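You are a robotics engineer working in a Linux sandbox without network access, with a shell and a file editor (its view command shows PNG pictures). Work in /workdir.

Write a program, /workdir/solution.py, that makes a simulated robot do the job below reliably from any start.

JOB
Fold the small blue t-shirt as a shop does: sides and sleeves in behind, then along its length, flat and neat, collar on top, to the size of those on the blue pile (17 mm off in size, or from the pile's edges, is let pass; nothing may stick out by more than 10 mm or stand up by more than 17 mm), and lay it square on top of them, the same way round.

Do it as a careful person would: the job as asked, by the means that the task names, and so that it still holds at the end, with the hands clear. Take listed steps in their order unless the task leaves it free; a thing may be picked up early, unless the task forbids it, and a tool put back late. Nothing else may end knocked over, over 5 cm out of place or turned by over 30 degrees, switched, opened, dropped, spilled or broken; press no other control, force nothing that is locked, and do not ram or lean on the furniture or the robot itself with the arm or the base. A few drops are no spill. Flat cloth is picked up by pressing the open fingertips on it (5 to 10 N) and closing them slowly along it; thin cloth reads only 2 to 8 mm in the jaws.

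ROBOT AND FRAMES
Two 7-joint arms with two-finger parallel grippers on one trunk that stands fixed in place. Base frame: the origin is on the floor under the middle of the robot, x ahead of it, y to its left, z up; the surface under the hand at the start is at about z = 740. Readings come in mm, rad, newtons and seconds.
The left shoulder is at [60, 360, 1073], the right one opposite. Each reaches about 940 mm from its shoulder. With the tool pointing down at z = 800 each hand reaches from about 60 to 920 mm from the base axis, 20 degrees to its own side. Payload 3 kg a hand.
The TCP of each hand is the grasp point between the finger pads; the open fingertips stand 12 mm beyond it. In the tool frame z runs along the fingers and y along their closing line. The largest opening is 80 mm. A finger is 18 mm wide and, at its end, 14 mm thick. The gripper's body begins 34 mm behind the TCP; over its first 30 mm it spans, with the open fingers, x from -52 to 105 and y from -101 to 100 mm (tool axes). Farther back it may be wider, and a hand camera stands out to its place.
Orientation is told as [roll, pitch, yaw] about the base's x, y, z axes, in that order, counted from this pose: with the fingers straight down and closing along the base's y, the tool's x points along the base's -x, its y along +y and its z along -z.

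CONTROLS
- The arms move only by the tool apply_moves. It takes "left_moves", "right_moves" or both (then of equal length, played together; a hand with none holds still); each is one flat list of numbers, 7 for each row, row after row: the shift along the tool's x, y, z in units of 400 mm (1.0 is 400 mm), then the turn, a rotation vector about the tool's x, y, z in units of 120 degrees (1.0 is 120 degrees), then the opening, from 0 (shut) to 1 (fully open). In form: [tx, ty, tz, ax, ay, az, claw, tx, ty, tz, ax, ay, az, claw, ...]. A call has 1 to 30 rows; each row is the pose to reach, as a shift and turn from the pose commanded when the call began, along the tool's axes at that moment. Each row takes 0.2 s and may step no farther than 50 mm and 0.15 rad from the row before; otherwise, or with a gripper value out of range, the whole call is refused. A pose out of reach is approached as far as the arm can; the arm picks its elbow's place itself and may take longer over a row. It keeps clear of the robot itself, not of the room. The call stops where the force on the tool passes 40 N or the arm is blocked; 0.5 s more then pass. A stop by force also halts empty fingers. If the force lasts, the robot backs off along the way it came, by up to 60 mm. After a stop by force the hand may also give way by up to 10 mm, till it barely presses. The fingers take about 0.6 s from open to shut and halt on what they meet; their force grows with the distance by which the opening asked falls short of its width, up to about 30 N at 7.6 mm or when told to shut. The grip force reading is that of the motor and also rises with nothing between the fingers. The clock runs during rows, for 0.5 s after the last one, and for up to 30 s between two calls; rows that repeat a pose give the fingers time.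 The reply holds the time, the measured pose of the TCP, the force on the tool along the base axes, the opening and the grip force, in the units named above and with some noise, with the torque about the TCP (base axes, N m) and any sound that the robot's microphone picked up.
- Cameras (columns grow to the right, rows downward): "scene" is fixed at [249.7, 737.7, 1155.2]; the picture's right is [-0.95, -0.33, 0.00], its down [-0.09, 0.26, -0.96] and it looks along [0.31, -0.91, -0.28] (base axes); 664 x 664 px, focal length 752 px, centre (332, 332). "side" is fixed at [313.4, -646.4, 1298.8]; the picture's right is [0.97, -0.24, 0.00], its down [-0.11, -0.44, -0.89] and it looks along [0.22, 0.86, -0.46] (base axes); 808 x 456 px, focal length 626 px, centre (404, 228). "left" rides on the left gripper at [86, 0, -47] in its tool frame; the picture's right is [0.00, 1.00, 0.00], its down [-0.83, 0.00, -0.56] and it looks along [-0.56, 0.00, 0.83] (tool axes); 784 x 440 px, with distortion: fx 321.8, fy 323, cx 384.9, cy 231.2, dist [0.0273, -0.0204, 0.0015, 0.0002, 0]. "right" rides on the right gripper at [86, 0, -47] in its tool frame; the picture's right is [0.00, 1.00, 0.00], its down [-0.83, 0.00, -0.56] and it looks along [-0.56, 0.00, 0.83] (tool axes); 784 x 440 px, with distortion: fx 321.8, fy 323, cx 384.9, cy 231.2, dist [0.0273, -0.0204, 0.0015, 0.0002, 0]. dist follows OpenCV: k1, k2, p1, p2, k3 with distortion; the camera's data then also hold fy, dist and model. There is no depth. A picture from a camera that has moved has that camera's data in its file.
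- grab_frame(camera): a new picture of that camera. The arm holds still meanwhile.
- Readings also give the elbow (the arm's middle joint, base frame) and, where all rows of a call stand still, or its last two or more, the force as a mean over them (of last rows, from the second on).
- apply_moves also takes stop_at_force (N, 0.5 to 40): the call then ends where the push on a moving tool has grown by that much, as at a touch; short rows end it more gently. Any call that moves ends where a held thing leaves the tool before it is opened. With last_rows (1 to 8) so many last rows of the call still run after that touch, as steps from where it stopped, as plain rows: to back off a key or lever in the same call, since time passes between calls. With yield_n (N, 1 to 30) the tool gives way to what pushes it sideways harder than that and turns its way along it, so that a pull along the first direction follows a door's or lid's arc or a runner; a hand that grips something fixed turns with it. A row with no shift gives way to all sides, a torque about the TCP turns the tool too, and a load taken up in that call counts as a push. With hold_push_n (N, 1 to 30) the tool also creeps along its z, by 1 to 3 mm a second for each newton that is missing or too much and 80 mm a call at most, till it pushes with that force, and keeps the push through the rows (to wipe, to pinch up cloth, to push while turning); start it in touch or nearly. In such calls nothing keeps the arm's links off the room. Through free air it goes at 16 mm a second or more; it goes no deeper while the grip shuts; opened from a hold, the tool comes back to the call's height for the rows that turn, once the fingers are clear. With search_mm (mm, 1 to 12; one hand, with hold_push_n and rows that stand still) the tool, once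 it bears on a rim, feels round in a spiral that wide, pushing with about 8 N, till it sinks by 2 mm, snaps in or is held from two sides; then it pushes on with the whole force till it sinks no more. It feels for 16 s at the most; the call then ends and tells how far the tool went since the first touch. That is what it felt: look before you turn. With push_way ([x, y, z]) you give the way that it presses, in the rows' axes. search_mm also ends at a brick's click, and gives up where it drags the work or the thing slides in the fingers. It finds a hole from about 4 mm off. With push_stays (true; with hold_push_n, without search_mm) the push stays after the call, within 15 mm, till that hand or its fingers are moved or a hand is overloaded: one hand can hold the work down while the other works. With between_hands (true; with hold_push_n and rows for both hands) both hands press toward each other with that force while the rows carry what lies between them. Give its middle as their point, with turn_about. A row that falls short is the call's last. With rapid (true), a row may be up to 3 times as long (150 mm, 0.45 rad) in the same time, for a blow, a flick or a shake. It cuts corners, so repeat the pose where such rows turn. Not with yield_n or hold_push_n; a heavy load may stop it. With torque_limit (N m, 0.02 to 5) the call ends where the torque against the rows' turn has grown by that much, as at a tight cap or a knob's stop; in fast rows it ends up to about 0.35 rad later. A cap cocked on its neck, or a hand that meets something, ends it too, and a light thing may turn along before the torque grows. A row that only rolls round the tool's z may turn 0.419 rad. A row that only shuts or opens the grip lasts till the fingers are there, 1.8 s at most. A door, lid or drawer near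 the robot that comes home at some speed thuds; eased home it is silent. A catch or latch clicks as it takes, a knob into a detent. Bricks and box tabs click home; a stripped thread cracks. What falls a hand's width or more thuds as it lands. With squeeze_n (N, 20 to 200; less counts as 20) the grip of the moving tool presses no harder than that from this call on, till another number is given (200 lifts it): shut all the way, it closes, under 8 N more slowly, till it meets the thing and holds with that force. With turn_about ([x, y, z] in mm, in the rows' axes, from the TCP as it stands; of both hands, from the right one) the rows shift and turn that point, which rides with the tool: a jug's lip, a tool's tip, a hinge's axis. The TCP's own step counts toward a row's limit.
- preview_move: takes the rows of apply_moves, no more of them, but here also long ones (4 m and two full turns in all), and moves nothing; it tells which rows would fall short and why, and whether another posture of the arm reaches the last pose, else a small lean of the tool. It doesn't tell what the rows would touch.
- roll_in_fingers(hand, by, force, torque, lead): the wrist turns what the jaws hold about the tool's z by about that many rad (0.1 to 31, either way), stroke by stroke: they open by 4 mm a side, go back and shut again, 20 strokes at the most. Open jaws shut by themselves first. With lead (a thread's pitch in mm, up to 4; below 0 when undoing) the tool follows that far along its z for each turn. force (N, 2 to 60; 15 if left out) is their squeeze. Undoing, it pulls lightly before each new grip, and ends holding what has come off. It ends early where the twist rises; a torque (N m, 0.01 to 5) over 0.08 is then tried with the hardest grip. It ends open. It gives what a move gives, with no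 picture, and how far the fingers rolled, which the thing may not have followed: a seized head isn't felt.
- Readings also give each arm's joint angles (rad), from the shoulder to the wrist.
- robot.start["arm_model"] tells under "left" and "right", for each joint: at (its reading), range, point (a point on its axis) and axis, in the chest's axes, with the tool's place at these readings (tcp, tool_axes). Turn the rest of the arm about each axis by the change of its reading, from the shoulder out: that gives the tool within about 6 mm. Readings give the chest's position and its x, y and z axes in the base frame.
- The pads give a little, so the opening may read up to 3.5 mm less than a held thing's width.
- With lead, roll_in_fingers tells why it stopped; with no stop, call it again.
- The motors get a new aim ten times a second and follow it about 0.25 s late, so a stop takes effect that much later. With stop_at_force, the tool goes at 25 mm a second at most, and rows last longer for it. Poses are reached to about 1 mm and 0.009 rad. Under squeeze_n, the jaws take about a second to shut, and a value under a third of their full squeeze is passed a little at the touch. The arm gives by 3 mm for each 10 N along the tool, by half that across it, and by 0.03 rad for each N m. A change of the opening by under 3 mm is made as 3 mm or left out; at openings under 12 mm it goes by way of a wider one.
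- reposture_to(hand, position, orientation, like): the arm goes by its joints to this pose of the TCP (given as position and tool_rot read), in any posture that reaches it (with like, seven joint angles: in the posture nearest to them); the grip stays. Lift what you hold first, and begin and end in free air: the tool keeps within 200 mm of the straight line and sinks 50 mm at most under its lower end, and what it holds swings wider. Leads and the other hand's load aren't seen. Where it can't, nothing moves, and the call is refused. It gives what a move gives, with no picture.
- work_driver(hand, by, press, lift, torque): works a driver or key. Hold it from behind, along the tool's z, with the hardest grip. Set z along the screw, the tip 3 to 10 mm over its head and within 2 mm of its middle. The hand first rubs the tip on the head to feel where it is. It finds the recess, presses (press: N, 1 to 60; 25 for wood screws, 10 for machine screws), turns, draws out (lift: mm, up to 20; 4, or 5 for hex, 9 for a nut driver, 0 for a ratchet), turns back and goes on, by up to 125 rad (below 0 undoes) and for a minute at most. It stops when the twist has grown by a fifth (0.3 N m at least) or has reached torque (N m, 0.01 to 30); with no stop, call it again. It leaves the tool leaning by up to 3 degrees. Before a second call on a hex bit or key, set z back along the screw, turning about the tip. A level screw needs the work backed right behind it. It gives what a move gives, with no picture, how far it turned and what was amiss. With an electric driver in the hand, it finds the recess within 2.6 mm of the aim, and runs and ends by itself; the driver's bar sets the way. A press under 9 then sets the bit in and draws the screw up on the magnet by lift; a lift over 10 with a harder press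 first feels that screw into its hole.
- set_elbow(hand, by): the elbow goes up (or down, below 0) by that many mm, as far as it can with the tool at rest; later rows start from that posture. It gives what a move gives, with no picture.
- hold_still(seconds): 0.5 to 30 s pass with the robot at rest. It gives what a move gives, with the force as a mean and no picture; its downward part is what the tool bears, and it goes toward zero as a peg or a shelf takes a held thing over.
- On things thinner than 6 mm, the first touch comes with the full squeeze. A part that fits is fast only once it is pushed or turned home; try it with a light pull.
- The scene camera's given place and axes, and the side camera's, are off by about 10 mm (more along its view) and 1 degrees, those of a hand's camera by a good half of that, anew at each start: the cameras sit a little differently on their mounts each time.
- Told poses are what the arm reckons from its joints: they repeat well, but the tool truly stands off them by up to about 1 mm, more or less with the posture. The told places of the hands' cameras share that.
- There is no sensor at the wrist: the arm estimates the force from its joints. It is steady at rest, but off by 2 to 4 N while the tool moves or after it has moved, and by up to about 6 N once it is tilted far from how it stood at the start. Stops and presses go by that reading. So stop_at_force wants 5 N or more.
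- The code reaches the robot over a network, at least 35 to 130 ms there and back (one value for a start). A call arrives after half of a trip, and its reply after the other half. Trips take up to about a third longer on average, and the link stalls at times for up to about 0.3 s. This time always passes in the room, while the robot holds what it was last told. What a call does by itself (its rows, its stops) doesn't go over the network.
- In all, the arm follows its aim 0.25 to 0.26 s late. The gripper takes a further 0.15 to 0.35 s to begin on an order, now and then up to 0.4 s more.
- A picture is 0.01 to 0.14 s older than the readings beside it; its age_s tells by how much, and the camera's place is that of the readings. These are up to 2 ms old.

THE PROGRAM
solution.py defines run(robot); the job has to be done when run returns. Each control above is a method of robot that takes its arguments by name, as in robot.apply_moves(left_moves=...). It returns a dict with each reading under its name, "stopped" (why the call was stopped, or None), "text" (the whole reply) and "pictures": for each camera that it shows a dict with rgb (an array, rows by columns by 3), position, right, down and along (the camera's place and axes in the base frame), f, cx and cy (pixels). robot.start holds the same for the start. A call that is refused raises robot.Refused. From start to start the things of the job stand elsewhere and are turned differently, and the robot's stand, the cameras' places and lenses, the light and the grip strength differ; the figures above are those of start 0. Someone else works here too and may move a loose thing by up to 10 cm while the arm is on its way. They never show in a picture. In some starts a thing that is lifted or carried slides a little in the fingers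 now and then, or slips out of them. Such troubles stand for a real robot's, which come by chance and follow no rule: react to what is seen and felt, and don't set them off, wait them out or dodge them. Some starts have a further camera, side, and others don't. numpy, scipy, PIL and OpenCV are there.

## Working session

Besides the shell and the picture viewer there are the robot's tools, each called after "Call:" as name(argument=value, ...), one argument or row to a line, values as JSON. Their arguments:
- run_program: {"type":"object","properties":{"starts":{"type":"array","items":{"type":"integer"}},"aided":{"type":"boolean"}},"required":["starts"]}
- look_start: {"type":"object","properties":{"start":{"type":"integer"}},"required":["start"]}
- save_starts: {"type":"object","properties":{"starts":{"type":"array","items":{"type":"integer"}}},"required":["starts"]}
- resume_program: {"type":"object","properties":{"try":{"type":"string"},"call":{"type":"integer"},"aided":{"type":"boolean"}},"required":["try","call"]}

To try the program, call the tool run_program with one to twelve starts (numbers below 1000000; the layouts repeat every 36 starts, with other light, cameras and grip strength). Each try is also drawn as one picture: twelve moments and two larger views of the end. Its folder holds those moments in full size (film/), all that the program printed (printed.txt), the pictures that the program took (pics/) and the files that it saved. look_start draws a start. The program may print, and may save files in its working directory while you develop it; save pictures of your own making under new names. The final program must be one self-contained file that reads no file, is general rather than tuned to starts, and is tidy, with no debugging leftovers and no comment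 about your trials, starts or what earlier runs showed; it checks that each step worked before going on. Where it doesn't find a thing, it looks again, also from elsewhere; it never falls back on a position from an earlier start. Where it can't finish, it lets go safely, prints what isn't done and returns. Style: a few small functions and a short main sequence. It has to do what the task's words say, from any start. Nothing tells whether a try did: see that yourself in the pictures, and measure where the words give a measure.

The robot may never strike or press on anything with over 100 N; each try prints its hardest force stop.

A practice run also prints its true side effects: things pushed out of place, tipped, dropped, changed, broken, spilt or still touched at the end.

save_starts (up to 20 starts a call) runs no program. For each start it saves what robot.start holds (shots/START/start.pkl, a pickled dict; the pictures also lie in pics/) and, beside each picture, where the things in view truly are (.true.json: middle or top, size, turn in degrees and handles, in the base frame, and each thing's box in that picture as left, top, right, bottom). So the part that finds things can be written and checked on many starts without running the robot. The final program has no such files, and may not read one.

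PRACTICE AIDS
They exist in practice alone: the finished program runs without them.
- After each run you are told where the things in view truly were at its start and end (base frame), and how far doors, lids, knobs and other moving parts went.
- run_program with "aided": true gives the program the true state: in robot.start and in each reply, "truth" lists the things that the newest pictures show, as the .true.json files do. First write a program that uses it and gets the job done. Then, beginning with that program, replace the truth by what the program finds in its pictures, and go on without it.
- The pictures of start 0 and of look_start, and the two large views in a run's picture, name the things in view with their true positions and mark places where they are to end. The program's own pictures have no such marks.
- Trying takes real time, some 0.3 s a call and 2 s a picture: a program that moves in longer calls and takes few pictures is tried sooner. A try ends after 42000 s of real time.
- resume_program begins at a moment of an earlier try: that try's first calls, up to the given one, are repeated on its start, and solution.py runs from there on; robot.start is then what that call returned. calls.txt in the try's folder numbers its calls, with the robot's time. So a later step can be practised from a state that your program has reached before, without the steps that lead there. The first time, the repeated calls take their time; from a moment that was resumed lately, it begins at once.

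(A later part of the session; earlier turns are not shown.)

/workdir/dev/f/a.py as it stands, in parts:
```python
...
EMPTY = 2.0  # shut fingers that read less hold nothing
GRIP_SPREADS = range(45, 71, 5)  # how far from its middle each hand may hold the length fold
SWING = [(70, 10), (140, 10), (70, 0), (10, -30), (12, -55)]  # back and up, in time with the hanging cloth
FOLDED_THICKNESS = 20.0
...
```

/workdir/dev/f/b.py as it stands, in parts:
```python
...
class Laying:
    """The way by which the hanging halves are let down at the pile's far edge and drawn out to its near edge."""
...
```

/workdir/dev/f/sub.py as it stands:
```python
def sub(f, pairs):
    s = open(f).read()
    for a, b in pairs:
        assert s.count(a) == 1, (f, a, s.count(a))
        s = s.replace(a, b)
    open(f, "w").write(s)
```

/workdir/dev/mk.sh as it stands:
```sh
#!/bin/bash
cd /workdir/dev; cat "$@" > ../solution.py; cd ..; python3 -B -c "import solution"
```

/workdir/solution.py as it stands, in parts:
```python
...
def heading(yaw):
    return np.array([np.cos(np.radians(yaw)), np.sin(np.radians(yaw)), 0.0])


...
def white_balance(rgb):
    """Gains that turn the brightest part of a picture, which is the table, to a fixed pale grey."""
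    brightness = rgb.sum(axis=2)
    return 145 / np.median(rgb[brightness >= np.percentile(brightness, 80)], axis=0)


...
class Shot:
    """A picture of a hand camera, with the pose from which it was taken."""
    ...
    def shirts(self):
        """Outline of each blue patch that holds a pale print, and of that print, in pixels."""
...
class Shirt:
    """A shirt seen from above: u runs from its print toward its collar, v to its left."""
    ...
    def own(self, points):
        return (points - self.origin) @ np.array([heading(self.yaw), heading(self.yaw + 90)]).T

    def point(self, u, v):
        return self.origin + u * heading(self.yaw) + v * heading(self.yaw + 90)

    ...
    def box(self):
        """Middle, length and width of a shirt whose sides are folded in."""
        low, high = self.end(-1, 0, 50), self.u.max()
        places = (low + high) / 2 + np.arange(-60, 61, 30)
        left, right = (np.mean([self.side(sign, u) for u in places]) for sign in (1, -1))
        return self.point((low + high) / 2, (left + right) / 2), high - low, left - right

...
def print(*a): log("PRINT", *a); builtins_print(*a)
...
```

```bash
cd /workdir/dev/f; cat b.py; cat mk.sh
```

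```text
# ---------------------------------------------------------------- the steps

def find_shirt(eyes):
    """Finds the spread shirt and sets both cameras by its print."""
    spot = eyes.search(False, TABLE + 4).origin
    for hand in ("right", "left"):
        spot = eyes.calibrate(hand, spot)
    return eyes.search(False, spot[2])


def find_pile(eyes):
    """Finds the top shirt of the pile; views of its print from either side give its height."""
    pile = eyes.search(True, TABLE + 38)
    views = [eyes.view(True, pile.point(20, v), pile.yaw, 430, sideways=True) for v in (90, -90)]
    if None in views:
        raise Trouble("the pile is not to be seen from both sides")
    first, second = ((view.origin - view.eye) / (view.origin - view.eye)[2] for view in views)
    apart, parallax = views[1].origin - views[0].origin, first - second
    rise = apart @ parallax / (parallax @ parallax)
    if np.linalg.norm(apart - rise * parallax) > 8 or not TABLE < pile.origin[2] + rise < TABLE + 100:
        raise Trouble("the two views of the pile do not agree")
    return eyes.see(pile.moved((rise - 5) * UP), 340, sideways=True)  # the outline lies a little below the print


def pinch(eyes, shirt, grips, gaps, drift=np.zeros(3)):
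    """Presses the open fingertips on the cloth and closes them along it; gives the hands' poses then.

    The hand of the first grip goes ahead and makes room for the other.
    """
    arms, first = eyes.arms, next(iter(grips))
    touch = {hand: at_tips(point + 9 * abs(axes[2, 0]) * UP, axes) for hand, (point, axes) in grips.items()}
    above = shifted(touch, 130 * UP, gaps[0])
    arms.park(other(first))
    arms.move({first: above[first]})
    arms.swing_elbow_out(first)
    arms.move(above, shifted(touch, 70 * UP))
    if eyes.follow(shirt) is not shirt:
        raise Trouble("the shirt was moved")
    arms.move(shifted(touch, 40 * UP), shifted(touch, 3 * UP), step=15)
    arms.move(dict.fromkeys(HANDS, (None, None, None)), rest=6, hold_push_n=7)
    arms.put_down_at = arms.poses()
    arms.carry(*[shifted(arms.put_down_at, drift * (gaps[0] - gap) / 2, gap) for gap in gaps[1:]], hold_push_n=7)
    return arms.poses()


def side_grips(shirt, sign, line):
    """Where the hands take a side fold: one at the shoulder, leaning as its reach needs, one at the hem."""
    out = sign * heading(shirt.yaw + 90)
    shoulder = shirt.point(shirt.end(1, sign * (line + SIDE_GAPS[0] / 2)) - 14, sign * line)
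    hem = shirt.point(shirt.end(-1, sign * line) + 18, sign * (line - 2))

    def need(hand, tilt):
        axes = tool_axes(shirt.yaw, -tilt)
        return max(stretch(hand, at_tips(shoulder + way, axes)) for way in (45 * out, 170 * UP - 155 * out))

    choices = [(hand, tilt) for tilt in (0, 10, 20) for hand in sorted(HANDS, key=lambda hand: need(hand, tilt))]
    hand, tilt = min(choices, key=lambda choice: max(need(*choice), FARTHEST))
    return {hand: (shoulder, tool_axes(shirt.yaw, -tilt)), other(hand): (hem, tool_axes(shirt.yaw))}


def fold_side(eyes, shirt, sign, half_width):
    """Folds the left (1) or the right (-1) side and its sleeve in behind, to that half width."""
    arms, shirt = eyes.arms, eyes.see(shirt, 600)
    # The side that is folded last lies lowest and spreads, so it is taken farther in and drawn farther out.
    line, drag, drift = (half_width + 3, 5, 0) if sign > 0 else (half_width - 4.5, 15, 1)
    flap = max(sign * shirt.v) - line
    if flap < 120:
        raise Trouble("a side of the shirt lies neither open nor folded")
    out, along = sign * heading(shirt.yaw + 90), heading(shirt.yaw)
    held = pinch(eyes, shirt, side_grips(shirt, sign, line), SIDE_GAPS, -drift * out)
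    taut = {hand: (position + 4 * np.sign(shirt.own(position)[0]) * along, axes)
            for hand, (position, axes, _) in held.items()}

    def at(outward, height, gap=None):
        return shifted(taut, outward * out + height * UP, gap)

    arms.carry(at(-15, 55), at(-0.41 * flap, 0.85 * flap), at(-0.91 * flap, flap), step=30)
    arms.carry(at(drag - 10, 14), at(drag, 5), step=25)
    arms.move(at(drag, 5, 30))
    arms.put_down_at = None
    arms.move(at(drag + 25, 15), at(drag + 35, 65), step=15)
    arms.move(at(drag + 30, 120))
    shirt = eyes.see(shirt, 600)
    if abs(max(sign * shirt.v) - half_width) > 20:
        raise Trouble("a side of the shirt did not go in behind along its line")
    return shirt


def holding(middle, yaw, spread, tilt, most_roll=0, gap=None):
    """Poses that hold a fold with its middle at that point; the hands lean as far as their reach needs."""
    def pose(hand, tilt, roll):
        return at_tips(middle + SIDE[hand] * spread * heading(yaw + 90), crosswise(hand, yaw, tilt, roll), gap)

    leans = [(more, 0) for more in range(tilt, 38, 2)] + [(38, roll) for roll in range(0, most_roll + 1, 4)]
    leans += [(more, most_roll) for more in range(40, 51, 2)]
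    tilt, roll = min(leans, key=lambda lean: max(stretch("left", pose("left", *lean)), FARTHEST))
    back = max(range(0, -31, -3), key=lambda back: min(stretch("right", pose("right", tilt, back)), NEAREST))
    return {"left": pose("left", tilt, roll), "right": pose("right", tilt, back or roll / 3)}


class Laying:
    """The way by which the hanging halves are let down at the pile's far edge and drawn out to its near edge."""

    def __init__(self, pile, spread):
        middle, length, _ = pile.box()
        self.yaw, self.spread, self.hanging = pile.yaw, spread, length + 7.5
        self.edge = middle - (length / 2 - 2.5) * heading(pile.yaw) + 8 * UP
        self.far = length + 17
        while self.far > 100 and stretch("left", self.over()["left"]) > FARTHEST + 4:
            self.far -= 4
        self.lacking = length + 17 - self.far

    def at(self, u, height, taut=2, tilt=20, most_roll=0, gap=None):
        """Poses that hold the fold so far beyond the near edge and so high above it."""
        middle = self.edge + u * heading(self.yaw) + height * UP
        return holding(middle, self.yaw, self.spread + taut, tilt, most_roll, gap)

    def over(self, back=0, higher=0):
        """Poses in which the ends hang just over the far edge, or as near to it as the hands reach."""
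        return shifted(self.at(self.far, self.hanging + 4, 0, 28, 64), higher * UP - back * heading(self.yaw))

    def drawn(self, share, *hold):
        """Poses after that share of the way from the far edge down to the near one."""
        top = self.hanging - 22
        height = top + share * (30 - top) - 5 * np.sin(np.pi * share)
        return self.at(self.far + share * (26 - self.far), height, *hold)

    def lay(self, arms):
        way = [self.drawn(0, 0, 28, 64), self.drawn(0.25, 0, 28, 56), self.drawn(0.5, 0, 20, 40),
               self.drawn(0.9), self.drawn(1)]
        if self.lacking > 25:
            self.swing(arms)
            del way[0]
        if not succeeds(arms.carry, *way, step=20, turn=0.1):
            arms.carry(way[-1], step=10)
        arms.put_down_at = arms.poses()

    def swing(self, arms):
        """Swings the hanging ends back and then out to a far edge that the hands do not reach."""
        spare = max(55 - self.lacking, 0)
        arms.carry(self.over(spare, 10), rest=5)
        arms.carry(*[self.over(spare + back, higher) for back, higher in SWING], step=140, rest=0, rapid=True)

    def let_go(self, arms):
        arms.move(self.at(26, 24), self.at(26, 24, gap=14), self.at(15, 24, gap=36))
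        arms.put_down_at = None
        arms.move(self.at(0, 38), self.at(-7, 75), step=15)
        arms.move(self.at(106, 180))


def grip_spread(pile):
    """The narrowest grip with which the left hand comes within a swing of the pile's far edge."""
    return min(GRIP_SPREADS, key=lambda spread: max(Laying(pile, spread).lacking, 85))


def carry_over(eyes, pile, spread):
    """Carries the hanging shirt over the pile, which it follows where two looks agree that it was moved."""
    def look_at(pile, back=0):
        eyes.arms.carry(Laying(pile, spread).over(back), step=35)
        return eyes.follow(pile)

    found = look_at(pile)
    if found is not pile:
        if np.linalg.norm(look_at(pile, 70).origin - found.origin) < 20:
            pile = look_at(found)
        eyes.arms.carry(Laying(pile, spread).over(), step=25, rest=4)
    return pile


def fold_onto(eyes, shirt, pile):
    """Folds the shirt along its length and lays it on the pile; gives the pile as it then stands."""
    arms, pile = eyes.arms, eyes.see(pile, 340, sideways=True)
    shirt, spread = eyes.see(shirt, 380, sideways=True), grip_spread(pile)
    hanging = Laying(pile, spread).hanging
    if shirt.box()[1] < 1.8 * hanging:
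        raise Trouble("the shirt does not lie at its full length")
    u = shirt.u.max() - hanging
    middle = shirt.point(u, (shirt.side(1, u, 40) + shirt.side(-1, u, 40)) / 2) + 2 * UP
    pinch(eyes, shirt, {hand: (middle + SIDE[hand] * spread * heading(shirt.yaw + 90), crosswise(hand, shirt.yaw, 20))
                        for hand in ("right", "left")}, LENGTH_GAPS)
    top = np.r_[middle[:2], pile.origin[2] + hanging + 12]
    arms.carry(holding(middle + 100 * UP, shirt.yaw, spread, 20), holding(top, shirt.yaw, spread, 28), step=30)
    pile = carry_over(eyes, pile, spread)
    laying = Laying(pile, spread)
    laying.lay(arms)
    if not succeeds(laying.let_go, arms):
        arms.withdraw()
    return pile


def fingertips(points, yaw):
    """Stations of the right hand's shut fingertips through the points, pointing back where those are near."""
    def room(pitch):
        return min(NEAREST, *(stretch("right", at_tips(point, tool_axes(yaw, pitch))) for point in points))

    axes = tool_axes(yaw, max(range(0, 31, 5), key=room))
    return [{"right": at_tips(point + 9 * abs(axes[2, 0]) * UP, axes, 0.0)} for point in points]


def touch_up(arms, stations):
    arms.park(*HANDS)
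    arms.move(shifted(stations[0], 70 * UP, 0.0), *stations, shifted(stations[-1], 70 * UP), step=49)


def pat_flat(arms, pile):
    """Pats along the folds and over the middle of the shirt on the pile."""
    middle, length, width = pile.box()
    fold, rim = 17 - length / 2, width / 2 - 18
    spots = [(fold, v) for v in np.linspace(rim, -rim, 5)] + [(u, -rim) for u in np.linspace(-55, 84, 5)]
    spots += [(45, -30), (5, -30), (-20, 0), (25, 0), (5, 30), (45, 30)]
    spots += [(u, rim) for u in np.linspace(84, -55, 5)]
    stations = []
    for u, v in spots:
        point = middle + u * heading(pile.yaw) + v * heading(pile.yaw + 90) + (22 if -30 < u < 70 else 19) * UP
        stations += fingertips([point + height * UP for height in (34, 0, 0, 34)], pile.yaw)
    touch_up(arms, stations)


def outline_on(eyes, pile):
    """The shirt that lies on the pile, with its outline given from the pile's middle, in the pile's axes."""
    top = eyes.see(pile.moved(FOLDED_THICKNESS * UP), 330, sideways=True)
    points = np.array([top.point(u, v) for u, v in top.outline])
    return top, pile.own(points) - pile.own(pile.box()[0])


def bulges(outline, half_width):
    """The places (u, v) where the side edges reach farthest beyond that half width."""
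    found = []
    for u, v in sorted(outline[abs(outline[:, 1]) > half_width], key=lambda place: -abs(place[1])):
        if all(np.hypot(u - place[0], v - place[1]) > 30 for place in found):
            found.append((u, v))
    return sorted(found, key=lambda place: (place[1] > 0, place[0]))


def push_in(arms, pile, places):
    """Pushes the side edges in at the places (u, v), just above the pile, and pats down the ridge that this raises."""
    middle, _, width = pile.box()
    pushes, pats = [], []
    for u, v in places:
        beside, out = middle + np.clip(u, -90, 90) * heading(pile.yaw), np.sign(v) * heading(pile.yaw + 90)
        start, end = abs(v) + 24, width / 2 + 8
        stroke = (start, 60), (start, 13), (end + 8, 13), (end, 13), (end, 13), (start, 15), (start, 60)
        pushes += fingertips([beside + far * out + high * UP for far, high in stroke], pile.yaw)
        pats += fingertips([beside + (width / 2 - 12) * out + high * UP for high in (60, 30, 30, 60)], pile.yaw)
    touch_up(arms, pushes + pats)


def neaten(eyes, pile):
    """Pats the shirt flat and pushes in what bulges."""
    pat_flat(eyes.arms, pile)
    for _ in range(2):
        places = bulges(outline_on(eyes, pile)[1], pile.box()[2] / 2 + 9)
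        if not places:
            break
        push_in(eyes.arms, pile, places)


def check_result(eyes, pile):
    """Checks that the shirt lies square on the pile and the same way round."""
    _, length, width = pile.box()
    top, outline = outline_on(eyes, pile)
    off = np.r_[outline.max(0), -outline.min(0)] - np.tile([length / 2 + 2, width / 2 + 2], 2)
    if abs(off).max() > 17 or top.u.max() < -top.u.min():
        raise Trouble(f"the shirt does not lie square on the pile (an edge is {abs(off).max():.0f} mm off)")


def attempt(step, eyes, *arguments, tries=3):
    """Does a step; where it does not work, gets clear and begins it anew."""
    for left in range(tries - 1, -1, -1):
        try:
            return step(eyes, *arguments)
        except Trouble as trouble:
            print(f"{step.__name__}: {trouble}")
            eyes.arms.withdraw()
            if not left:
                raise


def run(robot):
    eyes = Eyes(Arms(robot))
    try:
        shirt = attempt(find_shirt, eyes)
        pile = attempt(find_pile, eyes)
        width = pile.box()[2] - 4
        shirt = attempt(fold_side, eyes, shirt, 1, width / 2)
        shirt = attempt(fold_side, eyes, shirt, -1, width - shirt.side(1, 20, 90))
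        pile = attempt(fold_onto, eyes, shirt, pile)
        attempt(neaten, eyes, pile, tries=2)
        check_result(eyes, pile)
        print("Done: the shirt lies folded on the pile.")
    except Trouble as trouble:
        print(f"Not done: the shirt does not lie neatly folded on the pile, as {trouble}.")
    eyes.arms.withdraw()
#!/bin/bash
cd /workdir/dev/f; cat "$@" > ../../solution.py; cd ../..; python3 -B -c "import solution"; rm -f log.txt
```

```bash
cd /workdir/dev/f; grep -h -i "lack\|spread" /workdir/runs/037_*/log.txt | head -40; ls /workdir/runs | tail -15; cat t_far.py
```

```text
PRINT spread 45 lacking 64.0
PRINT spread 45 lacking 36.0
PRINT spread 45 lacking 96.0
PRINT spread 45 lacking 60.0
PRINT spread 45 lacking 96.0
PRINT spread 50 lacking 84.0
PRINT spread 50 lacking 76.0
PRINT spread 55 lacking 68.0
PRINT spread 55 lacking 68.0
035_start798
035_start818
035_start821
036_start734
036_start746
036_start780
037_start734
037_start741
037_start746
037_start780
037_start782
037_start818
037_start854
037_start890
037_start926


_spread = grip_spread
def grip_spread(pile):
    s = {746: 45, 782: 45, 890: 55, 926: 55}.get(start_number(), _spread(pile))
    log("PRINT spread", s, "lacking", Laying(pile, s).lacking); return s
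```

```bash
cd /workdir/dev/f; python3 - <<'E'
from sub import sub
sub("a.py", [("GRIP_SPREADS = range(45, 71, 5)  # how far from its middle each hand may hold the length fold\n",
 "GRIP_SPREADS = (45, 55, 60, 65, 70)  # how far from its middle each hand may hold the length fold\nSWING_REACH = 78  # how far beyond the hands a swing takes the hanging ends\n")])
sub("b.py", [("max(Laying(pile, spread).lacking, 85)", "max(Laying(pile, spread).lacking, SWING_REACH)")])
E
./mk.sh a.py b.py; cd /workdir; wc solution.py; grep -n "log(\|open(\|start_number\|truth" solution.py; python3 -m pyflakes solution.py 2>&1 | head; awk 'length>120' solution.py
```

```text
  757  4583 36047 solution.py
python3.13: No module named pyflakes
```

Call:
run_program(
  starts=[752,753,754,755,962,965,936,940,944,950,957,960],
)

```text
start 752: the program ran to its end; ended at 262 s after 135 calls; force stops 0; side effects: none; picture: runs/038_start752/film.png
truly, at the start (base frame, mm): small blue t-shirt middle [527.0, 12.0, 742.0], its own corners (two of the hem, then the upper outer ends) [[272.0, 139.0, 742.0], [325.0, -190.0, 742.0], [681.0, -218.0, 743.0], [599.0, 279.0, 743.0]], the middle of its top edge [727.0, 45.0, 742.0], 100% lying open; price card middle [682.0, -420.0, 769.0], turned -90.0 degrees; card holder middle [684.0, -420.0, 760.0], turned -90.0 degrees; folded blue t-shirt middle [440.0, -439.0, 771.0], turned -106.0 degrees; folded blue t-shirt middle [450.0, -438.0, 750.0], turned -108.0 degrees
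truly, at the end (base frame, mm): small blue t-shirt middle [430.0, -431.0, 794.0], its own corners (two of the hem, then the upper outer ends) [[524.0, -448.0, 794.0], [501.0, -451.0, 792.0], [478.0, -394.0, 798.0], [470.0, -432.0, 786.0]], the middle of its top edge [535.0, -465.0, 784.0], 28% lying open; price card middle [682.0, -420.0, 769.0], turned -90.0 degrees; card holder middle [684.0, -420.0, 760.0], turned -90.0 degrees; folded blue t-shirt middle [440.0, -439.0, 771.0], turned -106.0 degrees; folded blue t-shirt middle [450.0, -438.0, 750.0], turned -108.0 degrees
Done: the shirt lies folded on the pile.

start 753: the program ran to its end; ended at 259 s after 130 calls; force stops 0; side effects: none; picture: runs/038_start753/film.png
truly, at the start (base frame, mm): small blue t-shirt middle [523.0, 39.0, 742.0], its own corners (two of the hem, then the upper outer ends) [[276.0, 181.0, 742.0], [310.0, -151.0, 742.0], [663.0, -200.0, 743.0], [611.0, 302.0, 743.0]], the middle of its top edge [725.0, 60.0, 742.0], 100% lying open; folded blue t-shirt middle [423.0, -384.0, 771.0], turned -106.0 degrees; folded blue t-shirt middle [432.0, -383.0, 750.0], turned -109.0 degrees; price card middle [682.0, -420.0, 769.0], turned -90.0 degrees; card holder middle [684.0, -420.0, 760.0], turned -90.0 degrees
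truly, at the end (base frame, mm): small blue t-shirt middle [412.0, -380.0, 793.0], its own corners (two of the hem, then the upper outer ends) [[499.0, -394.0, 793.0], [499.0, -445.0, 788.0], [465.0, -339.0, 798.0], [442.0, -416.0, 788.0]], the middle of its top edge [524.0, -408.0, 783.0], 27% lying open; price card middle [682.0, -420.0, 769.0], turned -90.0 degrees; card holder middle [684.0, -420.0, 760.0], turned -90.0 degrees; folded blue t-shirt middle [423.0, -384.0, 771.0], turned -106.0 degrees; folded blue t-shirt middle [432.0, -383.0, 750.0], turned -109.0 degrees
Done: the shirt lies folded on the pile.

start 754: the program ran to its end; ended at 252 s after 130 calls; force stops 0; side effects: none; picture: runs/038_start754/film.png
truly, at the start (base frame, mm): small blue t-shirt middle [526.0, 18.0, 742.0], its own corners (two of the hem, then the upper outer ends) [[270.0, 143.0, 742.0], [326.0, -185.0, 742.0], [679.0, -211.0, 742.0], [597.0, 286.0, 743.0]], the middle of its top edge [726.0, 52.0, 742.0], 100% lying open; folded blue t-shirt middle [412.0, -432.0, 771.0], turned -85.0 degrees; folded blue t-shirt middle [424.0, -424.0, 750.0], turned -87.0 degrees; price card middle [682.0, -470.0, 769.0], turned -90.0 degrees; card holder middle [684.0, -470.0, 760.0], turned -90.0 degrees
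truly, at the end (base frame, mm): small blue t-shirt middle [402.0, -430.0, 793.0], its own corners (two of the hem, then the upper outer ends) [[498.0, -397.0, 790.0], [485.0, -454.0, 792.0], [431.0, -368.0, 795.0], [444.0, -439.0, 789.0]], the middle of its top edge [516.0, -415.0, 783.0], 28% lying open; price card middle [682.0, -470.0, 769.0], turned -90.0 degrees; card holder middle [684.0, -470.0, 760.0], turned -90.0 degrees; folded blue t-shirt middle [412.0, -432.0, 771.0], turned -85.0 degrees; folded blue t-shirt middle [424.0, -424.0, 750.0], turned -87.0 degrees
Done: the shirt lies folded on the pile.

start 755: the program ran to its end; ended at 235 s after 129 calls; force stops 0; side effects: none; picture: runs/038_start755/film.png
truly, at the start (base frame, mm): small blue t-shirt middle [531.0, -9.0, 742.0], its own corners (two of the hem, then the upper outer ends) [[270.0, 107.0, 742.0], [338.0, -219.0, 742.0], [695.0, -232.0, 743.0], [592.0, 262.0, 743.0]], the middle of its top edge [730.0, 33.0, 742.0], 100% lying open; folded blue t-shirt middle [464.0, -445.0, 771.0], turned -92.0 degrees; price card middle [682.0, -420.0, 769.0], turned -90.0 degrees; folded blue t-shirt middle [474.0, -444.0, 750.0], turned -95.0 degrees; card holder middle [684.0, -420.0, 760.0], turned -90.0 degrees
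truly, at the end (base frame, mm): small blue t-shirt middle [454.0, -444.0, 794.0], its own corners (two of the hem, then the upper outer ends) [[553.0, -433.0, 787.0], [539.0, -467.0, 788.0], [493.0, -391.0, 800.0], [494.0, -486.0, 801.0]], the middle of its top edge [568.0, -446.0, 783.0], 28% lying open; price card middle [682.0, -420.0, 769.0], turned -90.0 degrees; folded blue t-shirt middle [464.0, -445.0, 771.0], turned -92.0 degrees; card holder middle [684.0, -420.0, 760.0], turned -90.0 degrees; folded blue t-shirt middle [474.0, -444.0, 750.0], turned -95.0 degrees
Done: the shirt lies folded on the pile.

start 962: the program ran to its end; ended at 253 s after 135 calls; force stops 0; side effects: none; picture: runs/038_start962/film.png
truly, at the start (base frame, mm): small blue t-shirt middle [569.0, -108.0, 742.0], its own corners (two of the hem, then the upper outer ends) [[319.0, 29.0, 742.0], [360.0, -302.0, 742.0], [714.0, -345.0, 743.0], [652.0, 156.0, 743.0]], the middle of its top edge [770.0, -84.0, 742.0], 100% lying open; folded blue t-shirt middle [493.0, -517.0, 771.0], turned -81.0 degrees; folded blue t-shirt middle [504.0, -506.0, 750.0], turned -83.0 degrees; price card middle [732.0, -520.0, 769.0], turned -90.0 degrees; card holder middle [734.0, -520.0, 760.0], turned -90.0 degrees
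truly, at the end (base frame, mm): small blue t-shirt middle [480.0, -517.0, 793.0], its own corners (two of the hem, then the upper outer ends) [[564.0, -474.0, 788.0], [575.0, -533.0, 784.0], [515.0, -465.0, 796.0], [534.0, -522.0, 787.0]], the middle of its top edge [593.0, -514.0, 783.0], 28% lying open; folded blue t-shirt middle [493.0, -517.0, 771.0], turned -81.0 degrees; price card middle [732.0, -520.0, 769.0], turned -90.0 degrees; folded blue t-shirt middle [504.0, -506.0, 750.0], turned -83.0 degrees; card holder middle [734.0, -520.0, 760.0], turned -90.0 degrees
Done: the shirt lies folded on the pile.

start 965: the program ran to its end; ended at 262 s after 135 calls; force stops 0; side effects: none; picture: runs/038_start965/film.png
truly, at the start (base frame, mm): small blue t-shirt middle [611.0, 143.0, 742.0], its own corners (two of the hem, then the upper outer ends) [[350.0, 258.0, 742.0], [419.0, -68.0, 742.0], [775.0, -81.0, 743.0], [671.0, 413.0, 742.0]], the middle of its top edge [809.0, 184.0, 742.0], 100% lying open; folded blue t-shirt middle [467.0, -272.0, 771.0], turned -112.0 degrees; folded blue t-shirt middle [477.0, -268.0, 750.0], turned -114.0 degrees; price card middle [732.0, -320.0, 769.0], turned -90.0 degrees; card holder middle [734.0, -320.0, 760.0], turned -90.0 degrees
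truly, at the end (base frame, mm): small blue t-shirt middle [461.0, -266.0, 793.0], its own corners (two of the hem, then the upper outer ends) [[565.0, -280.0, 786.0], [530.0, -325.0, 788.0], [517.0, -232.0, 797.0], [494.0, -312.0, 793.0]], the middle of its top edge [567.0, -307.0, 783.0], 28% lying open; price card middle [732.0, -320.0, 769.0], turned -90.0 degrees; card holder middle [734.0, -320.0, 760.0], turned -90.0 degrees; folded blue t-shirt middle [467.0, -272.0, 771.0], turned -112.0 degrees; folded blue t-shirt middle [477.0, -268.0, 750.0], turned -114.0 degrees
Done: the shirt lies folded on the pile.

start 936: the program ran to its end; ended at 289 s after 138 calls; force stops 0; side effects: none; picture: runs/038_start936/film.png
truly, at the start (base frame, mm): small blue t-shirt middle [561.0, 7.0, 742.0], its own corners (two of the hem, then the upper outer ends) [[288.0, 90.0, 742.0], [395.0, -225.0, 742.0], [751.0, -195.0, 743.0], [588.0, 283.0, 743.0]], the middle of its top edge [753.0, 72.0, 742.0], 100% lying open; folded blue t-shirt middle [422.0, -412.0, 771.0], turned -66.0 degrees; price card middle [682.0, -420.0, 769.0], turned -90.0 degrees; folded blue t-shirt middle [430.0, -406.0, 750.0], turned -69.0 degrees; card holder middle [684.0, -420.0, 760.0], turned -90.0 degrees
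truly, at the end (base frame, mm): small blue t-shirt middle [415.0, -416.0, 793.0], its own corners (two of the hem, then the upper outer ends) [[494.0, -354.0, 788.0], [526.0, -407.0, 788.0], [427.0, -353.0, 796.0], [455.0, -404.0, 791.0]], the middle of its top edge [519.0, -374.0, 783.0], 28% lying open; price card middle [682.0, -420.0, 769.0], turned -90.0 degrees; card holder middle [684.0, -420.0, 760.0], turned -90.0 degrees; folded blue t-shirt middle [422.0, -412.0, 771.0], turned -66.0 degrees; folded blue t-shirt middle [430.0, -406.0, 750.0], turned -69.0 degrees
Done: the shirt lies folded on the pile.

start 940: the program ran to its end; ended at 288 s after 139 calls; force stops 0; side effects: none; picture: runs/038_start940/film.png
truly, at the start (base frame, mm): small blue t-shirt middle [560.0, 6.0, 742.0], its own corners (two of the hem, then the upper outer ends) [[312.0, 146.0, 742.0], [348.0, -185.0, 742.0], [702.0, -233.0, 743.0], [645.0, 268.0, 743.0]], the middle of its top edge [762.0, 28.0, 742.0], 100% lying open; folded blue t-shirt middle [496.0, -422.0, 771.0], turned -82.0 degrees; folded blue t-shirt middle [508.0, -411.0, 750.0], turned -85.0 degrees; price card middle [682.0, -420.0, 769.0], turned -90.0 degrees; card holder middle [684.0, -420.0, 760.0], turned -90.0 degrees
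truly, at the end (base frame, mm): small blue t-shirt middle [489.0, -423.0, 793.0], its own corners (two of the hem, then the upper outer ends) [[584.0, -390.0, 787.0], [591.0, -454.0, 789.0], [531.0, -383.0, 795.0], [530.0, -440.0, 791.0]], the middle of its top edge [598.0, -401.0, 783.0], 29% lying open; price card middle [682.0, -420.0, 769.0], turned -90.0 degrees; folded blue t-shirt middle [496.0, -422.0, 771.0], turned -82.0 degrees; card holder middle [684.0, -420.0, 760.0], turned -90.0 degrees; folded blue t-shirt middle [508.0, -411.0, 750.0], turned -85.0 degrees
Done: the shirt lies folded on the pile.

start 944: the program ran to its end; ended at 280 s after 138 calls; force stops 0; side effects: none; picture: runs/038_start944/film.png
truly, at the start (base frame, mm): small blue t-shirt middle [525.0, 53.0, 742.0], its own corners (two of the hem, then the upper outer ends) [[292.0, 218.0, 742.0], [295.0, -115.0, 742.0], [642.0, -198.0, 743.0], [638.0, 307.0, 743.0]], the middle of its top edge [728.0, 55.0, 742.0], 100% lying open; price card middle [682.0, -420.0, 769.0], turned -90.0 degrees; folded blue t-shirt middle [472.0, -475.0, 771.0], turned -75.0 degrees; folded blue t-shirt middle [482.0, -463.0, 750.0], turned -77.0 degrees; card holder middle [684.0, -420.0, 760.0], turned -90.0 degrees
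truly, at the end (base frame, mm): small blue t-shirt middle [463.0, -475.0, 793.0], its own corners (two of the hem, then the upper outer ends) [[544.0, -376.0, 789.0], [593.0, -512.0, 790.0], [481.0, -414.0, 803.0], [510.0, -502.0, 788.0]], the middle of its top edge [572.0, -445.0, 787.0], 28% lying open; price card middle [682.0, -420.0, 769.0], turned -90.0 degrees; folded blue t-shirt middle [472.0, -475.0, 771.0], turned -75.0 degrees; card holder middle [684.0, -420.0, 760.0], turned -90.0 degrees; folded blue t-shirt middle [482.0, -463.0, 750.0], turned -77.0 degrees
Done: the shirt lies folded on the pile.

start 950: the program ran to its end; ended at 277 s after 140 calls; force stops 0; side effects: none; picture: runs/038_start950/film.png
truly, at the start (base frame, mm): small blue t-shirt middle [577.0, -83.0, 742.0], its own corners (two of the hem, then the upper outer ends) [[338.0, 72.0, 742.0], [354.0, -260.0, 742.0], [704.0, -329.0, 743.0], [679.0, 175.0, 743.0]], the middle of its top edge [780.0, -73.0, 742.0], 100% lying open; folded blue t-shirt middle [497.0, -461.0, 771.0], turned -107.0 degrees; folded blue t-shirt middle [507.0, -460.0, 750.0], turned -109.0 degrees
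truly, at the end (base frame, mm): small blue t-shirt middle [491.0, -456.0, 792.0], its own corners (two of the hem, then the upper outer ends) [[597.0, -468.0, 787.0], [570.0, -528.0, 786.0], [548.0, -442.0, 797.0], [546.0, -484.0, 797.0]], the middle of its top edge [599.0, -478.0, 787.0], 29% lying open; folded blue t-shirt middle [496.0, -463.0, 771.0], turned -107.0 degrees; price card middle [732.0, -470.0, 769.0], turned -90.0 degrees; folded blue t-shirt middle [506.0, -461.0, 750.0], turned -110.0 degrees; card holder middle [734.0, -470.0, 760.0], turned -90.0 degrees
Done: the shirt lies folded on the pile.

start 957: the program ran to its end; ended at 289 s after 147 calls; force stops 0; side effects: none; picture: runs/038_start957/film.png
truly, at the start (base frame, mm): small blue t-shirt middle [516.0, -81.0, 742.0], its own corners (two of the hem, then the upper outer ends) [[273.0, 69.0, 742.0], [297.0, -263.0, 742.0], [649.0, -324.0, 743.0], [612.0, 179.0, 743.0]], the middle of its top edge [718.0, -66.0, 742.0], 100% lying open; folded blue t-shirt middle [454.0, -495.0, 771.0], turned -91.0 degrees; folded blue t-shirt middle [464.0, -494.0, 750.0], turned -94.0 degrees; price card middle [682.0, -520.0, 769.0], turned -90.0 degrees; card holder middle [684.0, -520.0, 760.0], turned -90.0 degrees
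truly, at the end (base frame, mm): small blue t-shirt middle [442.0, -491.0, 793.0], its own corners (two of the hem, then the upper outer ends) [[540.0, -477.0, 786.0], [530.0, -513.0, 794.0], [496.0, -456.0, 799.0], [490.0, -497.0, 794.0]], the middle of its top edge [551.0, -482.0, 783.0], 28% lying open; price card middle [682.0, -520.0, 769.0], turned -90.0 degrees; card holder middle [684.0, -520.0, 760.0], turned -90.0 degrees; folded blue t-shirt middle [454.0, -495.0, 771.0], turned -91.0 degrees; folded blue t-shirt middle [464.0, -494.0, 750.0], turned -94.0 degrees
neaten: a move was refused (it found no way there; nothing moved)
Done: the shirt lies folded on the pile.

start 960: the program ran to its end; ended at 260 s after 139 calls; force stops 0; side effects: none; picture: runs/038_start960/film.png
truly, at the start (base frame, mm): small blue t-shirt middle [533.0, -102.0, 742.0], its own corners (two of the hem, then the upper outer ends) [[279.0, 28.0, 742.0], [329.0, -301.0, 742.0], [684.0, -334.0, 742.0], [609.0, 165.0, 743.0]], the middle of its top edge [734.0, -71.0, 742.0], 100% lying open; folded blue t-shirt middle [437.0, -493.0, 771.0], turned -108.0 degrees; folded blue t-shirt middle [446.0, -491.0, 750.0], turned -110.0 degrees; price card middle [682.0, -520.0, 769.0], turned -90.0 degrees; card holder middle [684.0, -520.0, 760.0], turned -90.0 degrees
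truly, at the end (base frame, mm): small blue t-shirt middle [431.0, -488.0, 793.0], its own corners (two of the hem, then the upper outer ends) [[536.0, -492.0, 787.0], [516.0, -547.0, 789.0], [482.0, -459.0, 797.0], [488.0, -523.0, 787.0]], the middle of its top edge [537.0, -529.0, 783.0], 28% lying open; price card middle [682.0, -520.0, 769.0], turned -90.0 degrees; card holder middle [684.0, -520.0, 760.0], turned -90.0 degrees; folded blue t-shirt middle [437.0, -493.0, 771.0], turned -108.0 degrees; folded blue t-shirt middle [446.0, -491.0, 750.0], turned -110.0 degrees
Done: the shirt lies folded on the pile.
```

```bash
cd /workdir/runs; ls 038_start752 038_start752/film; ls 038_start752/pics | tail -6; cat /workdir/dev/om.py; cat /workdir/dev/f/hook.py
```

```text
038_start752:
calls.txt
film
film.png
pics
printed.txt
solution.py

038_start752/film:
00_0s.png
01_18s.png
02_38s.png
03_52s.png
04_68s.png
05_95s.png
06_116s.png
07_143s.png
08_175s.png
09_194s.png
10_232s.png
11_262s.png
155_right.json
155_right.png
160_right.json
160_right.png
164_right.json
164_right.png
import sys,glob,os,cv2,numpy as np
from sil import ortho
ds=sorted([d for r in sys.argv[1].split(",") for d in glob.glob("/workdir/runs/"+r+"*")],key=lambda d:(d.split("_start")[0],int(d.split("start")[-1].split("_")[0])))
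rows=[]
for which in sys.argv[2].split(","):
    t=[]
    for d in ds:
        fs=sorted(glob.glob(d+"/o?.pkl"))
        if not fs: continue
        f=fs[0] if which=="first" else fs[-1]
        im=ortho(f,0,796)[0]; im=np.clip(im[:,:,::-1]*210./np.percentile(im,90),0,255).astype(np.uint8)
        cv2.rectangle(im,(125-90,150-110),(125+90,150+110),(0,255,255),1); cv2.putText(im,os.path.basename(d).replace("_start","/")+" "+f[-6:-4],(2,12),0,0.45,(0,0,255),1); t.append(im)
    per=min(6,len(t))
    while len(t)%per: t.append(np.zeros_like(t[0]))
    rows+=[np.hstack(t[i:i+per]) for i in range(0,len(t),per)]
cv2.imwrite("m.png",np.vstack(rows))


# ======== dev hooks
import time, pickle, os, sys
np.set_printoptions(precision=0, suppress=True, linewidth=200)
T0 = time.time()
def log(*a):
    with open("log.txt", "a") as f: builtins_print(*a, file=f)
builtins_print = print
def print(*a): log("PRINT", *a); builtins_print(*a)
def wrap(owner, name, after):
    old = owner[name] if isinstance(owner, dict) else getattr(owner, name)
    def new(*a, **k):
        r = old(*a, **k); after(r, *a, **k); return r
    new.__name__ = old.__name__
    owner.__setitem__(name, new) if isinstance(owner, dict) else setattr(owner, name, new)
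G = globals(); ST = {"n": 0}
def show(a, tag=""):
    s = a.state
    log("%-8s #%d t=%.0f rt=%.0f" % (tag, ST["n"], s["t"], time.time() - T0), *["| %s %s w=%.1f" % (h[0], a.pose(h)[0], a.width(h)) for h in HANDS])
def after_call(r, a, control, **k):
    ST["n"] += 1; ST["arms"] = a
    extra = [l for l in a.state["text"].split("\n") if not l.startswith(("left_", "right_", "t:", "chest", "left joints", "right joints"))]
    extra = [e for e in extra if not e.startswith("stops so far")]
    if extra: log("NOTE #%d" % ST["n"], control, [e.replace("hand out of reach, approached as far as the arm can", "")[:200] for e in extra])
    if control == "reposture_to": log("REPOSTURE", k["hand"], np.round(a.state[k["hand"] + "_joint angles"], 2).tolist())
    with open("joints.txt", "a") as f: builtins_print(ST["n"], *a.state["left_joint angles"], *a.state["right_joint angles"], file=f)
wrap(Arms, "call", after_call)
_paths = Arms.paths
def paths(self, *a): ST["paths"] = _paths(self, *a); return ST["paths"]
Arms.paths = paths
def after_move(r, a, *s, **k):
    e = {h: a.pose(h)[0] - p[-1][0] for h, p in ST["paths"].items()}
    if max(map(np.linalg.norm, e.values())) > 5 or 'feel' in sys._getframe(2).f_code.co_name: log("LAG #%d" % ST["n"], sys._getframe(2).f_code.co_name, sys._getframe(3).f_code.co_name, k, {h: v.round(1).tolist() for h, v in e.items()})
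wrap(Arms, "move", after_move)
wrap(G, "find_pile", lambda p, e: log("PILEZ %.1f" % p.origin[2]))
def after_shot(r, s, picture, *_): ST["n"] += 1; s.rgb = picture["rgb"]; ST["shot"] = s
wrap(Shot, "__init__", after_shot)
def after_see(c, e, *a, **k):
    ST["eyes"] = e
    us = np.linspace(c.u.min() + 25, c.u.max() - 45, 5)
    try: log("SEE #%d" % ST["n"], "o=%s yaw=%.1f u=[%.0f %.0f] v=[%.0f %.0f]" % (c.origin, c.yaw, c.u.min(), c.u.max(), c.v.min(), c.v.max()), "L", np.array([c.side(1, u) for u in us]), "R", np.array([-c.side(-1, u) for u in us]))
    except Trouble: pass
wrap(Eyes, "see", after_see)
wrap(Eyes, "view", lambda c, e, *a, **k: (c is None or not c.whole) and log("VIEW #%d" % ST["n"], "none" if c is None else "cut", a[1], a[3]))
wrap(Eyes, "calibrate", lambda r, e, h, s: log("calib", h, e.mount_error[h].round(1).tolist(), r.round(1).tolist()))
_match = cv2.matchTemplate; SC = []
def spy(*a): SC.append(_match(*a)); return SC[-1]
cv2.matchTemplate = spy
def after_follow(r, e, c):
    s = np.array(SC); SC.clear(); t, i, j = np.unravel_index(s.argmax(), s.shape); m = len(s) // 2; n = slice(MAP_SEARCH - 3, MAP_SEARCH + 4)
    far = s.copy(); far[:, MAP_SEARCH - 6:MAP_SEARCH + 7, MAP_SEARCH - 6:MAP_SEARCH + 7] = 0
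    log("FOLLOW #%d" % ST["n"], "same" if r is c else "MOVED", "best %.0f here %.0f else %.0f at" % (s.max(), s[m - 1:m + 2, n, n].max(), far.max()), 3 * (j - MAP_SEARCH), 3 * (i - MAP_SEARCH), 2 * (t - m))
wrap(Eyes, "follow", after_follow)
wrap(G, "pinch", lambda r, e, *a: show(e.arms, "pinched"))
wrap(Laying, "lay", lambda r, l, a: show(a, "laid far=%.0f" % l.far))
def after_onto(pile, e, *a):
    ST["pile"] = pile; pickle.dump((pile.__dict__, e.mount_error), open("pile.pkl", "wb")); show(e.arms, "let go")
    m, l, w = pile.box(); log("PILE", m.round(1).tolist(), "%.1f x %.1f yaw %.1f" % (w, l, pile.yaw))
wrap(G, "fold_onto", after_onto)
def onpile(tag):
    pile, a = ST["pile"], ST["eyes"].arms; m = pile.own(pile.box()[0])
    uv = lambda p: ["%d,%d" % tuple(np.round(pile.own(q) - m)) for q in np.array(p)]
    for t in a.state.get("truth") or []:
        if t["name"].startswith("small"): log("ONPILE", tag, "own", *uv(t["own_corners"]), "box", *uv(t["corners"]), "top", t["top_z"] - 782, "mid", t["centre"][2] - 782)
def after_outline(r, e, pile):
    o = r[1]; f = lambda s: " ".join("%.0f" % max(s * o[abs(o[:, 0] - u) < 6, 1], default=0) for u in (-95, -50, -5, 40, 80))
    log("OUTLINE #%d" % ST["n"], "L", f(1), "R", f(-1), "near %.0f far %.0f" % (o[:, 0].min(), o[:, 0].max()), "max %.0f %.0f" % (o[:, 1].max(), -o[:, 1].min())); onpile("")
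    s = ST["shot"]; ST["k"] = ST.get("k", 0) + 1
    pickle.dump((pile.box()[0], pile.yaw, [dict(rgb=s.rgb, position=s.position, axes=s.axes, lens=s.lens, dist=s.distortion)]), open("o%d.pkl" % ST["k"], "wb"))
wrap(G, "outline_on", after_outline)
wrap(G, "pat_flat", lambda r, a, p: show(a, "patted"))
wrap(G, "push_in", lambda r, a, p, b: log("PUSHED #%d" % ST["n"], np.array(b).round().astype(int).tolist()))
def stereo(name):
    e, pile = ST["eyes"], ST["pile"]; spot, yaw = pile.box()[0] + 25 * UP, pile.yaw
    p, r, g = viewpoint("right", spot, yaw + 90, 22, 300, 0, -0.18)
    shots = [e.look("right", (p + du * heading(yaw) + dv * heading(yaw + 90), r, g)) for du, dv in ((-60, 0), (0, 40), (0, 0), (0, -40), (60, 0))]
    pickle.dump((spot, yaw, [dict(rgb=s.rgb, position=s.position, axes=s.axes, lens=s.lens, dist=s.distortion) for s in shots]), open(name + ".pkl", "wb"))
def start_number(): return int(os.getcwd().split("start")[-1])
_run = run
def run(robot):
    log("start", start_number())
    _run(robot)
    if "pile" in ST: stereo("h2"); ST["eyes"].arms.withdraw()
    show(ST["arms"], "end")
```

View /workdir/runs/038_start752/film.png

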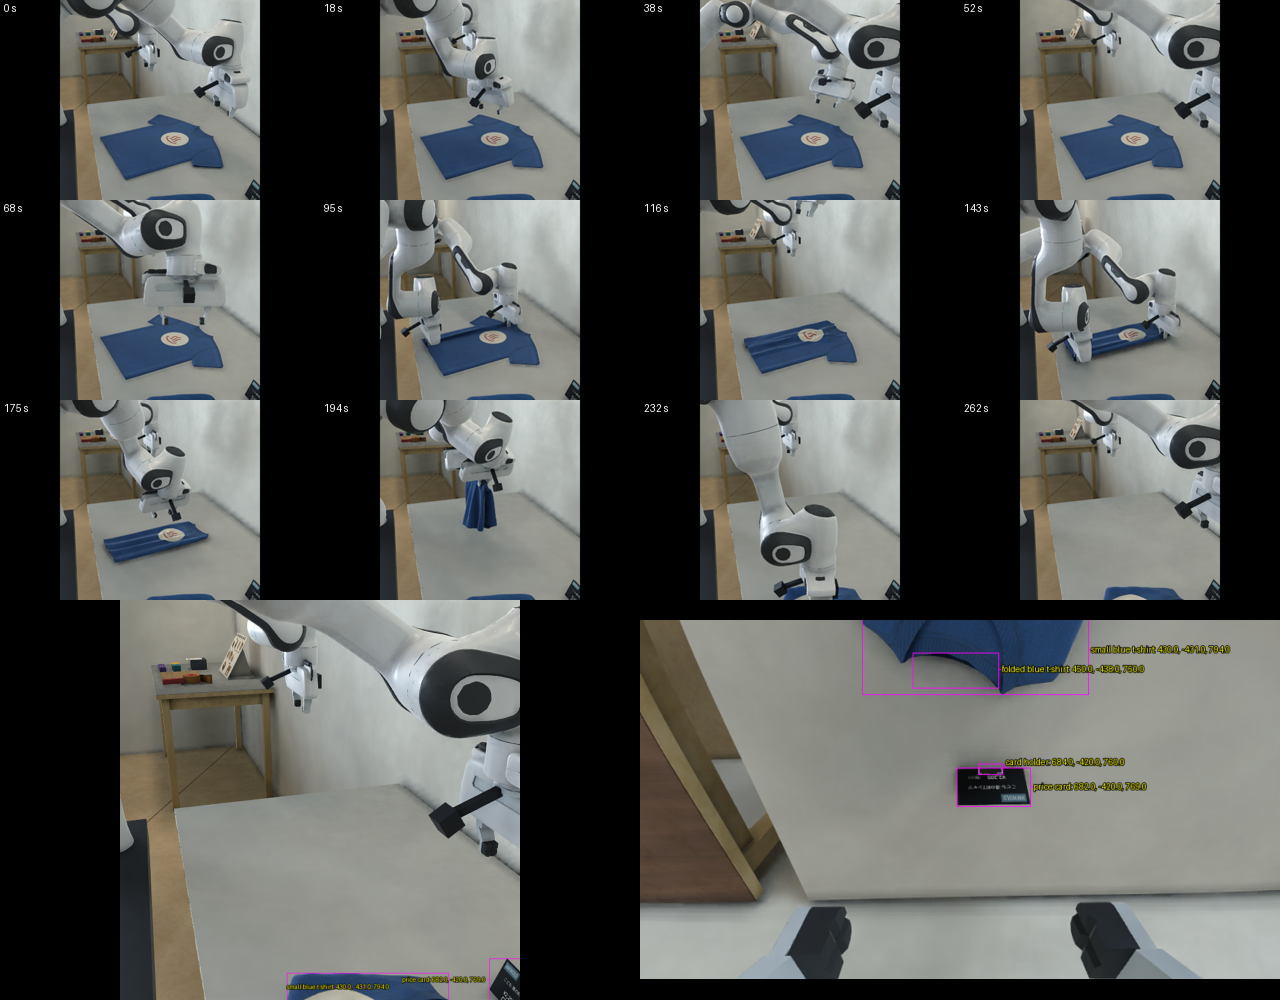

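```bash
cd /workdir/dev; cat > fin.py <<'E'
# top views of the pile before and after, measured in the pile's frame (hook-free runs)
import sys,glob,os,json,cv2,numpy as np
sys.dont_write_bytecode=True
sys.path.insert(0,"/workdir")
import solution as S
def load(f):
    j=json.load(open(f[:-4]+".json")); j["rgb"]=cv2.imread(f)[:,:,::-1].copy(); return j
ds=sorted([d for r in sys.argv[1].split(",") for d in glob.glob("/workdir/runs/"+r+"*")],key=lambda d:(d.split("_start")[0],int(d.split("start")[-1].split("_")[0])))
tiles=[]
for d in ds:
    fs=sorted(glob.glob(d+"/pics/*_right.png")); ps=[load(f) for f in fs]
    gains=S.white_balance(ps[0]["rgb"]); last=ps[-1]
    # the bare pile: the picture in the first 3/4 of the run taken from nearest to the last one
    n=[int(os.path.basename(f)[:3]) for f in fs]
    cand=[(np.linalg.norm(np.array(p["position"])-last["position"])+300*np.linalg.norm(np.array(p["right"])-last["right"]),i) for i,p in enumerate(ps) if n[i]<0.72*n[-1]]
    i=min(cand)[1]
    def shirt(p,z):
        s=S.Shot(p,gains,np.zeros(6)); c=[S.Shirt(s,o,k,z) for o,k in s.shirts()]; c=[x for x in c if x.folded]
        return s,max(c,key=lambda x:len(x.outline))
    s0,pile=shirt(ps[i],776); s1,top=shirt(last,796)
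    m,l,w=pile.box(); o0=pile.outline-pile.own(m)
    o=pile.own(np.array([top.point(u,v) for u,v in top.outline]))-pile.own(m)
    print(os.path.basename(d),"pile near %.0f far %.0f L %.0f R %.0f |"%(o0[:,0].min(),o0[:,0].max(),o0[:,1].max(),-o0[:,1].min()),
      "top near %.0f far %.0f L %.0f R %.0f | turn %.1f print u %.0f (pile %.0f) v %.0f"%(o[:,0].min(),o[:,0].max(),o[:,1].max(),-o[:,1].min(),(top.yaw-pile.yaw+180)%360-180,(pile.own(top.origin)-pile.own(m))[0],-pile.own(m)[0],(pile.own(top.origin)-pile.own(m))[1]))
    u,v=np.meshgrid(np.arange(150,-150,-1.),np.arange(125,-125,-1.),indexing="ij")
    P=m+u[...,None]*S.heading(pile.yaw)+v[...,None]*S.heading(pile.yaw+90); P[...,2]=796
    px=cv2.projectPoints((P.reshape(-1,3)-s1.position)@s1.axes,np.zeros(3),np.zeros(3),s1.lens,s1.distortion)[0].reshape(300,250,2).astype(np.float32)
    im=cv2.remap(last["rgb"],px[...,0],px[...,1],cv2.INTER_LINEAR); im=np.clip(im[:,:,::-1]*210./np.percentile(im,90),0,255).astype(np.uint8).copy()
    cv2.polylines(im,[np.c_[125-o0[:,1],150-o0[:,0]].round().astype(np.int32)],True,(0,255,255),1)
    cv2.putText(im,os.path.basename(d).replace("_start","/"),(2,12),0,0.45,(0,0,255),1); tiles.append(im)
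per=min(6,len(tiles))
while len(tiles)%per: tiles.append(np.zeros_like(tiles[0]))
cv2.imwrite("m.png",np.vstack([np.hstack(tiles[i:i+per]) for i in range(0,len(tiles),per)]))
E
python3 -B fin.py 038
```

```text
038_start752 pile near -110 far 109 L 91 R 91 | top near -116 far 114 L 96 R 92 | turn 0.2 print u -43 (pile -47) v 2
038_start753 pile near -109 far 108 L 90 R 89 | top near -113 far 117 L 93 R 93 | turn 0.1 print u -42 (pile -46) v 2
038_start754 pile near -108 far 107 L 88 R 89 | top near -112 far 115 L 95 R 91 | turn -0.6 print u -39 (pile -46) v 2
038_start755 pile near -109 far 108 L 89 R 90 | top near -114 far 116 L 96 R 95 | turn 0.6 print u -39 (pile -47) v 0
038_start936 pile near -108 far 107 L 89 R 88 | top near -110 far 114 L 90 R 96 | turn -1.1 print u -40 (pile -46) v -5
038_start940 pile near -105 far 104 L 86 R 86 | top near -110 far 111 L 90 R 95 | turn -3.2 print u -37 (pile -45) v 6
038_start944 pile near -110 far 109 L 90 R 90 | top near -113 far 117 L 95 R 96 | turn 0.0 print u -44 (pile -47) v -0
038_start950 pile near -107 far 105 L 87 R 88 | top near -110 far 111 L 95 R 93 | turn -2.8 print u -39 (pile -45) v 5
038_start957 pile near -109 far 108 L 90 R 89 | top near -117 far 113 L 96 R 91 | turn -0.4 print u -45 (pile -46) v 7
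038_start960 pile near -106 far 105 L 86 R 87 | top near -110 far 112 L 92 R 91 | turn -2.4 print u -38 (pile -45) v -1
038_start962 pile near -107 far 106 L 88 R 88 | top near -116 far 112 L 89 R 93 | turn 0.6 print u -43 (pile -46) v -3
038_start965 pile near -110 far 109 L 91 R 90 | top near -115 far 116 L 97 R 94 | turn -1.3 print u -40 (pile -47) v 4
```

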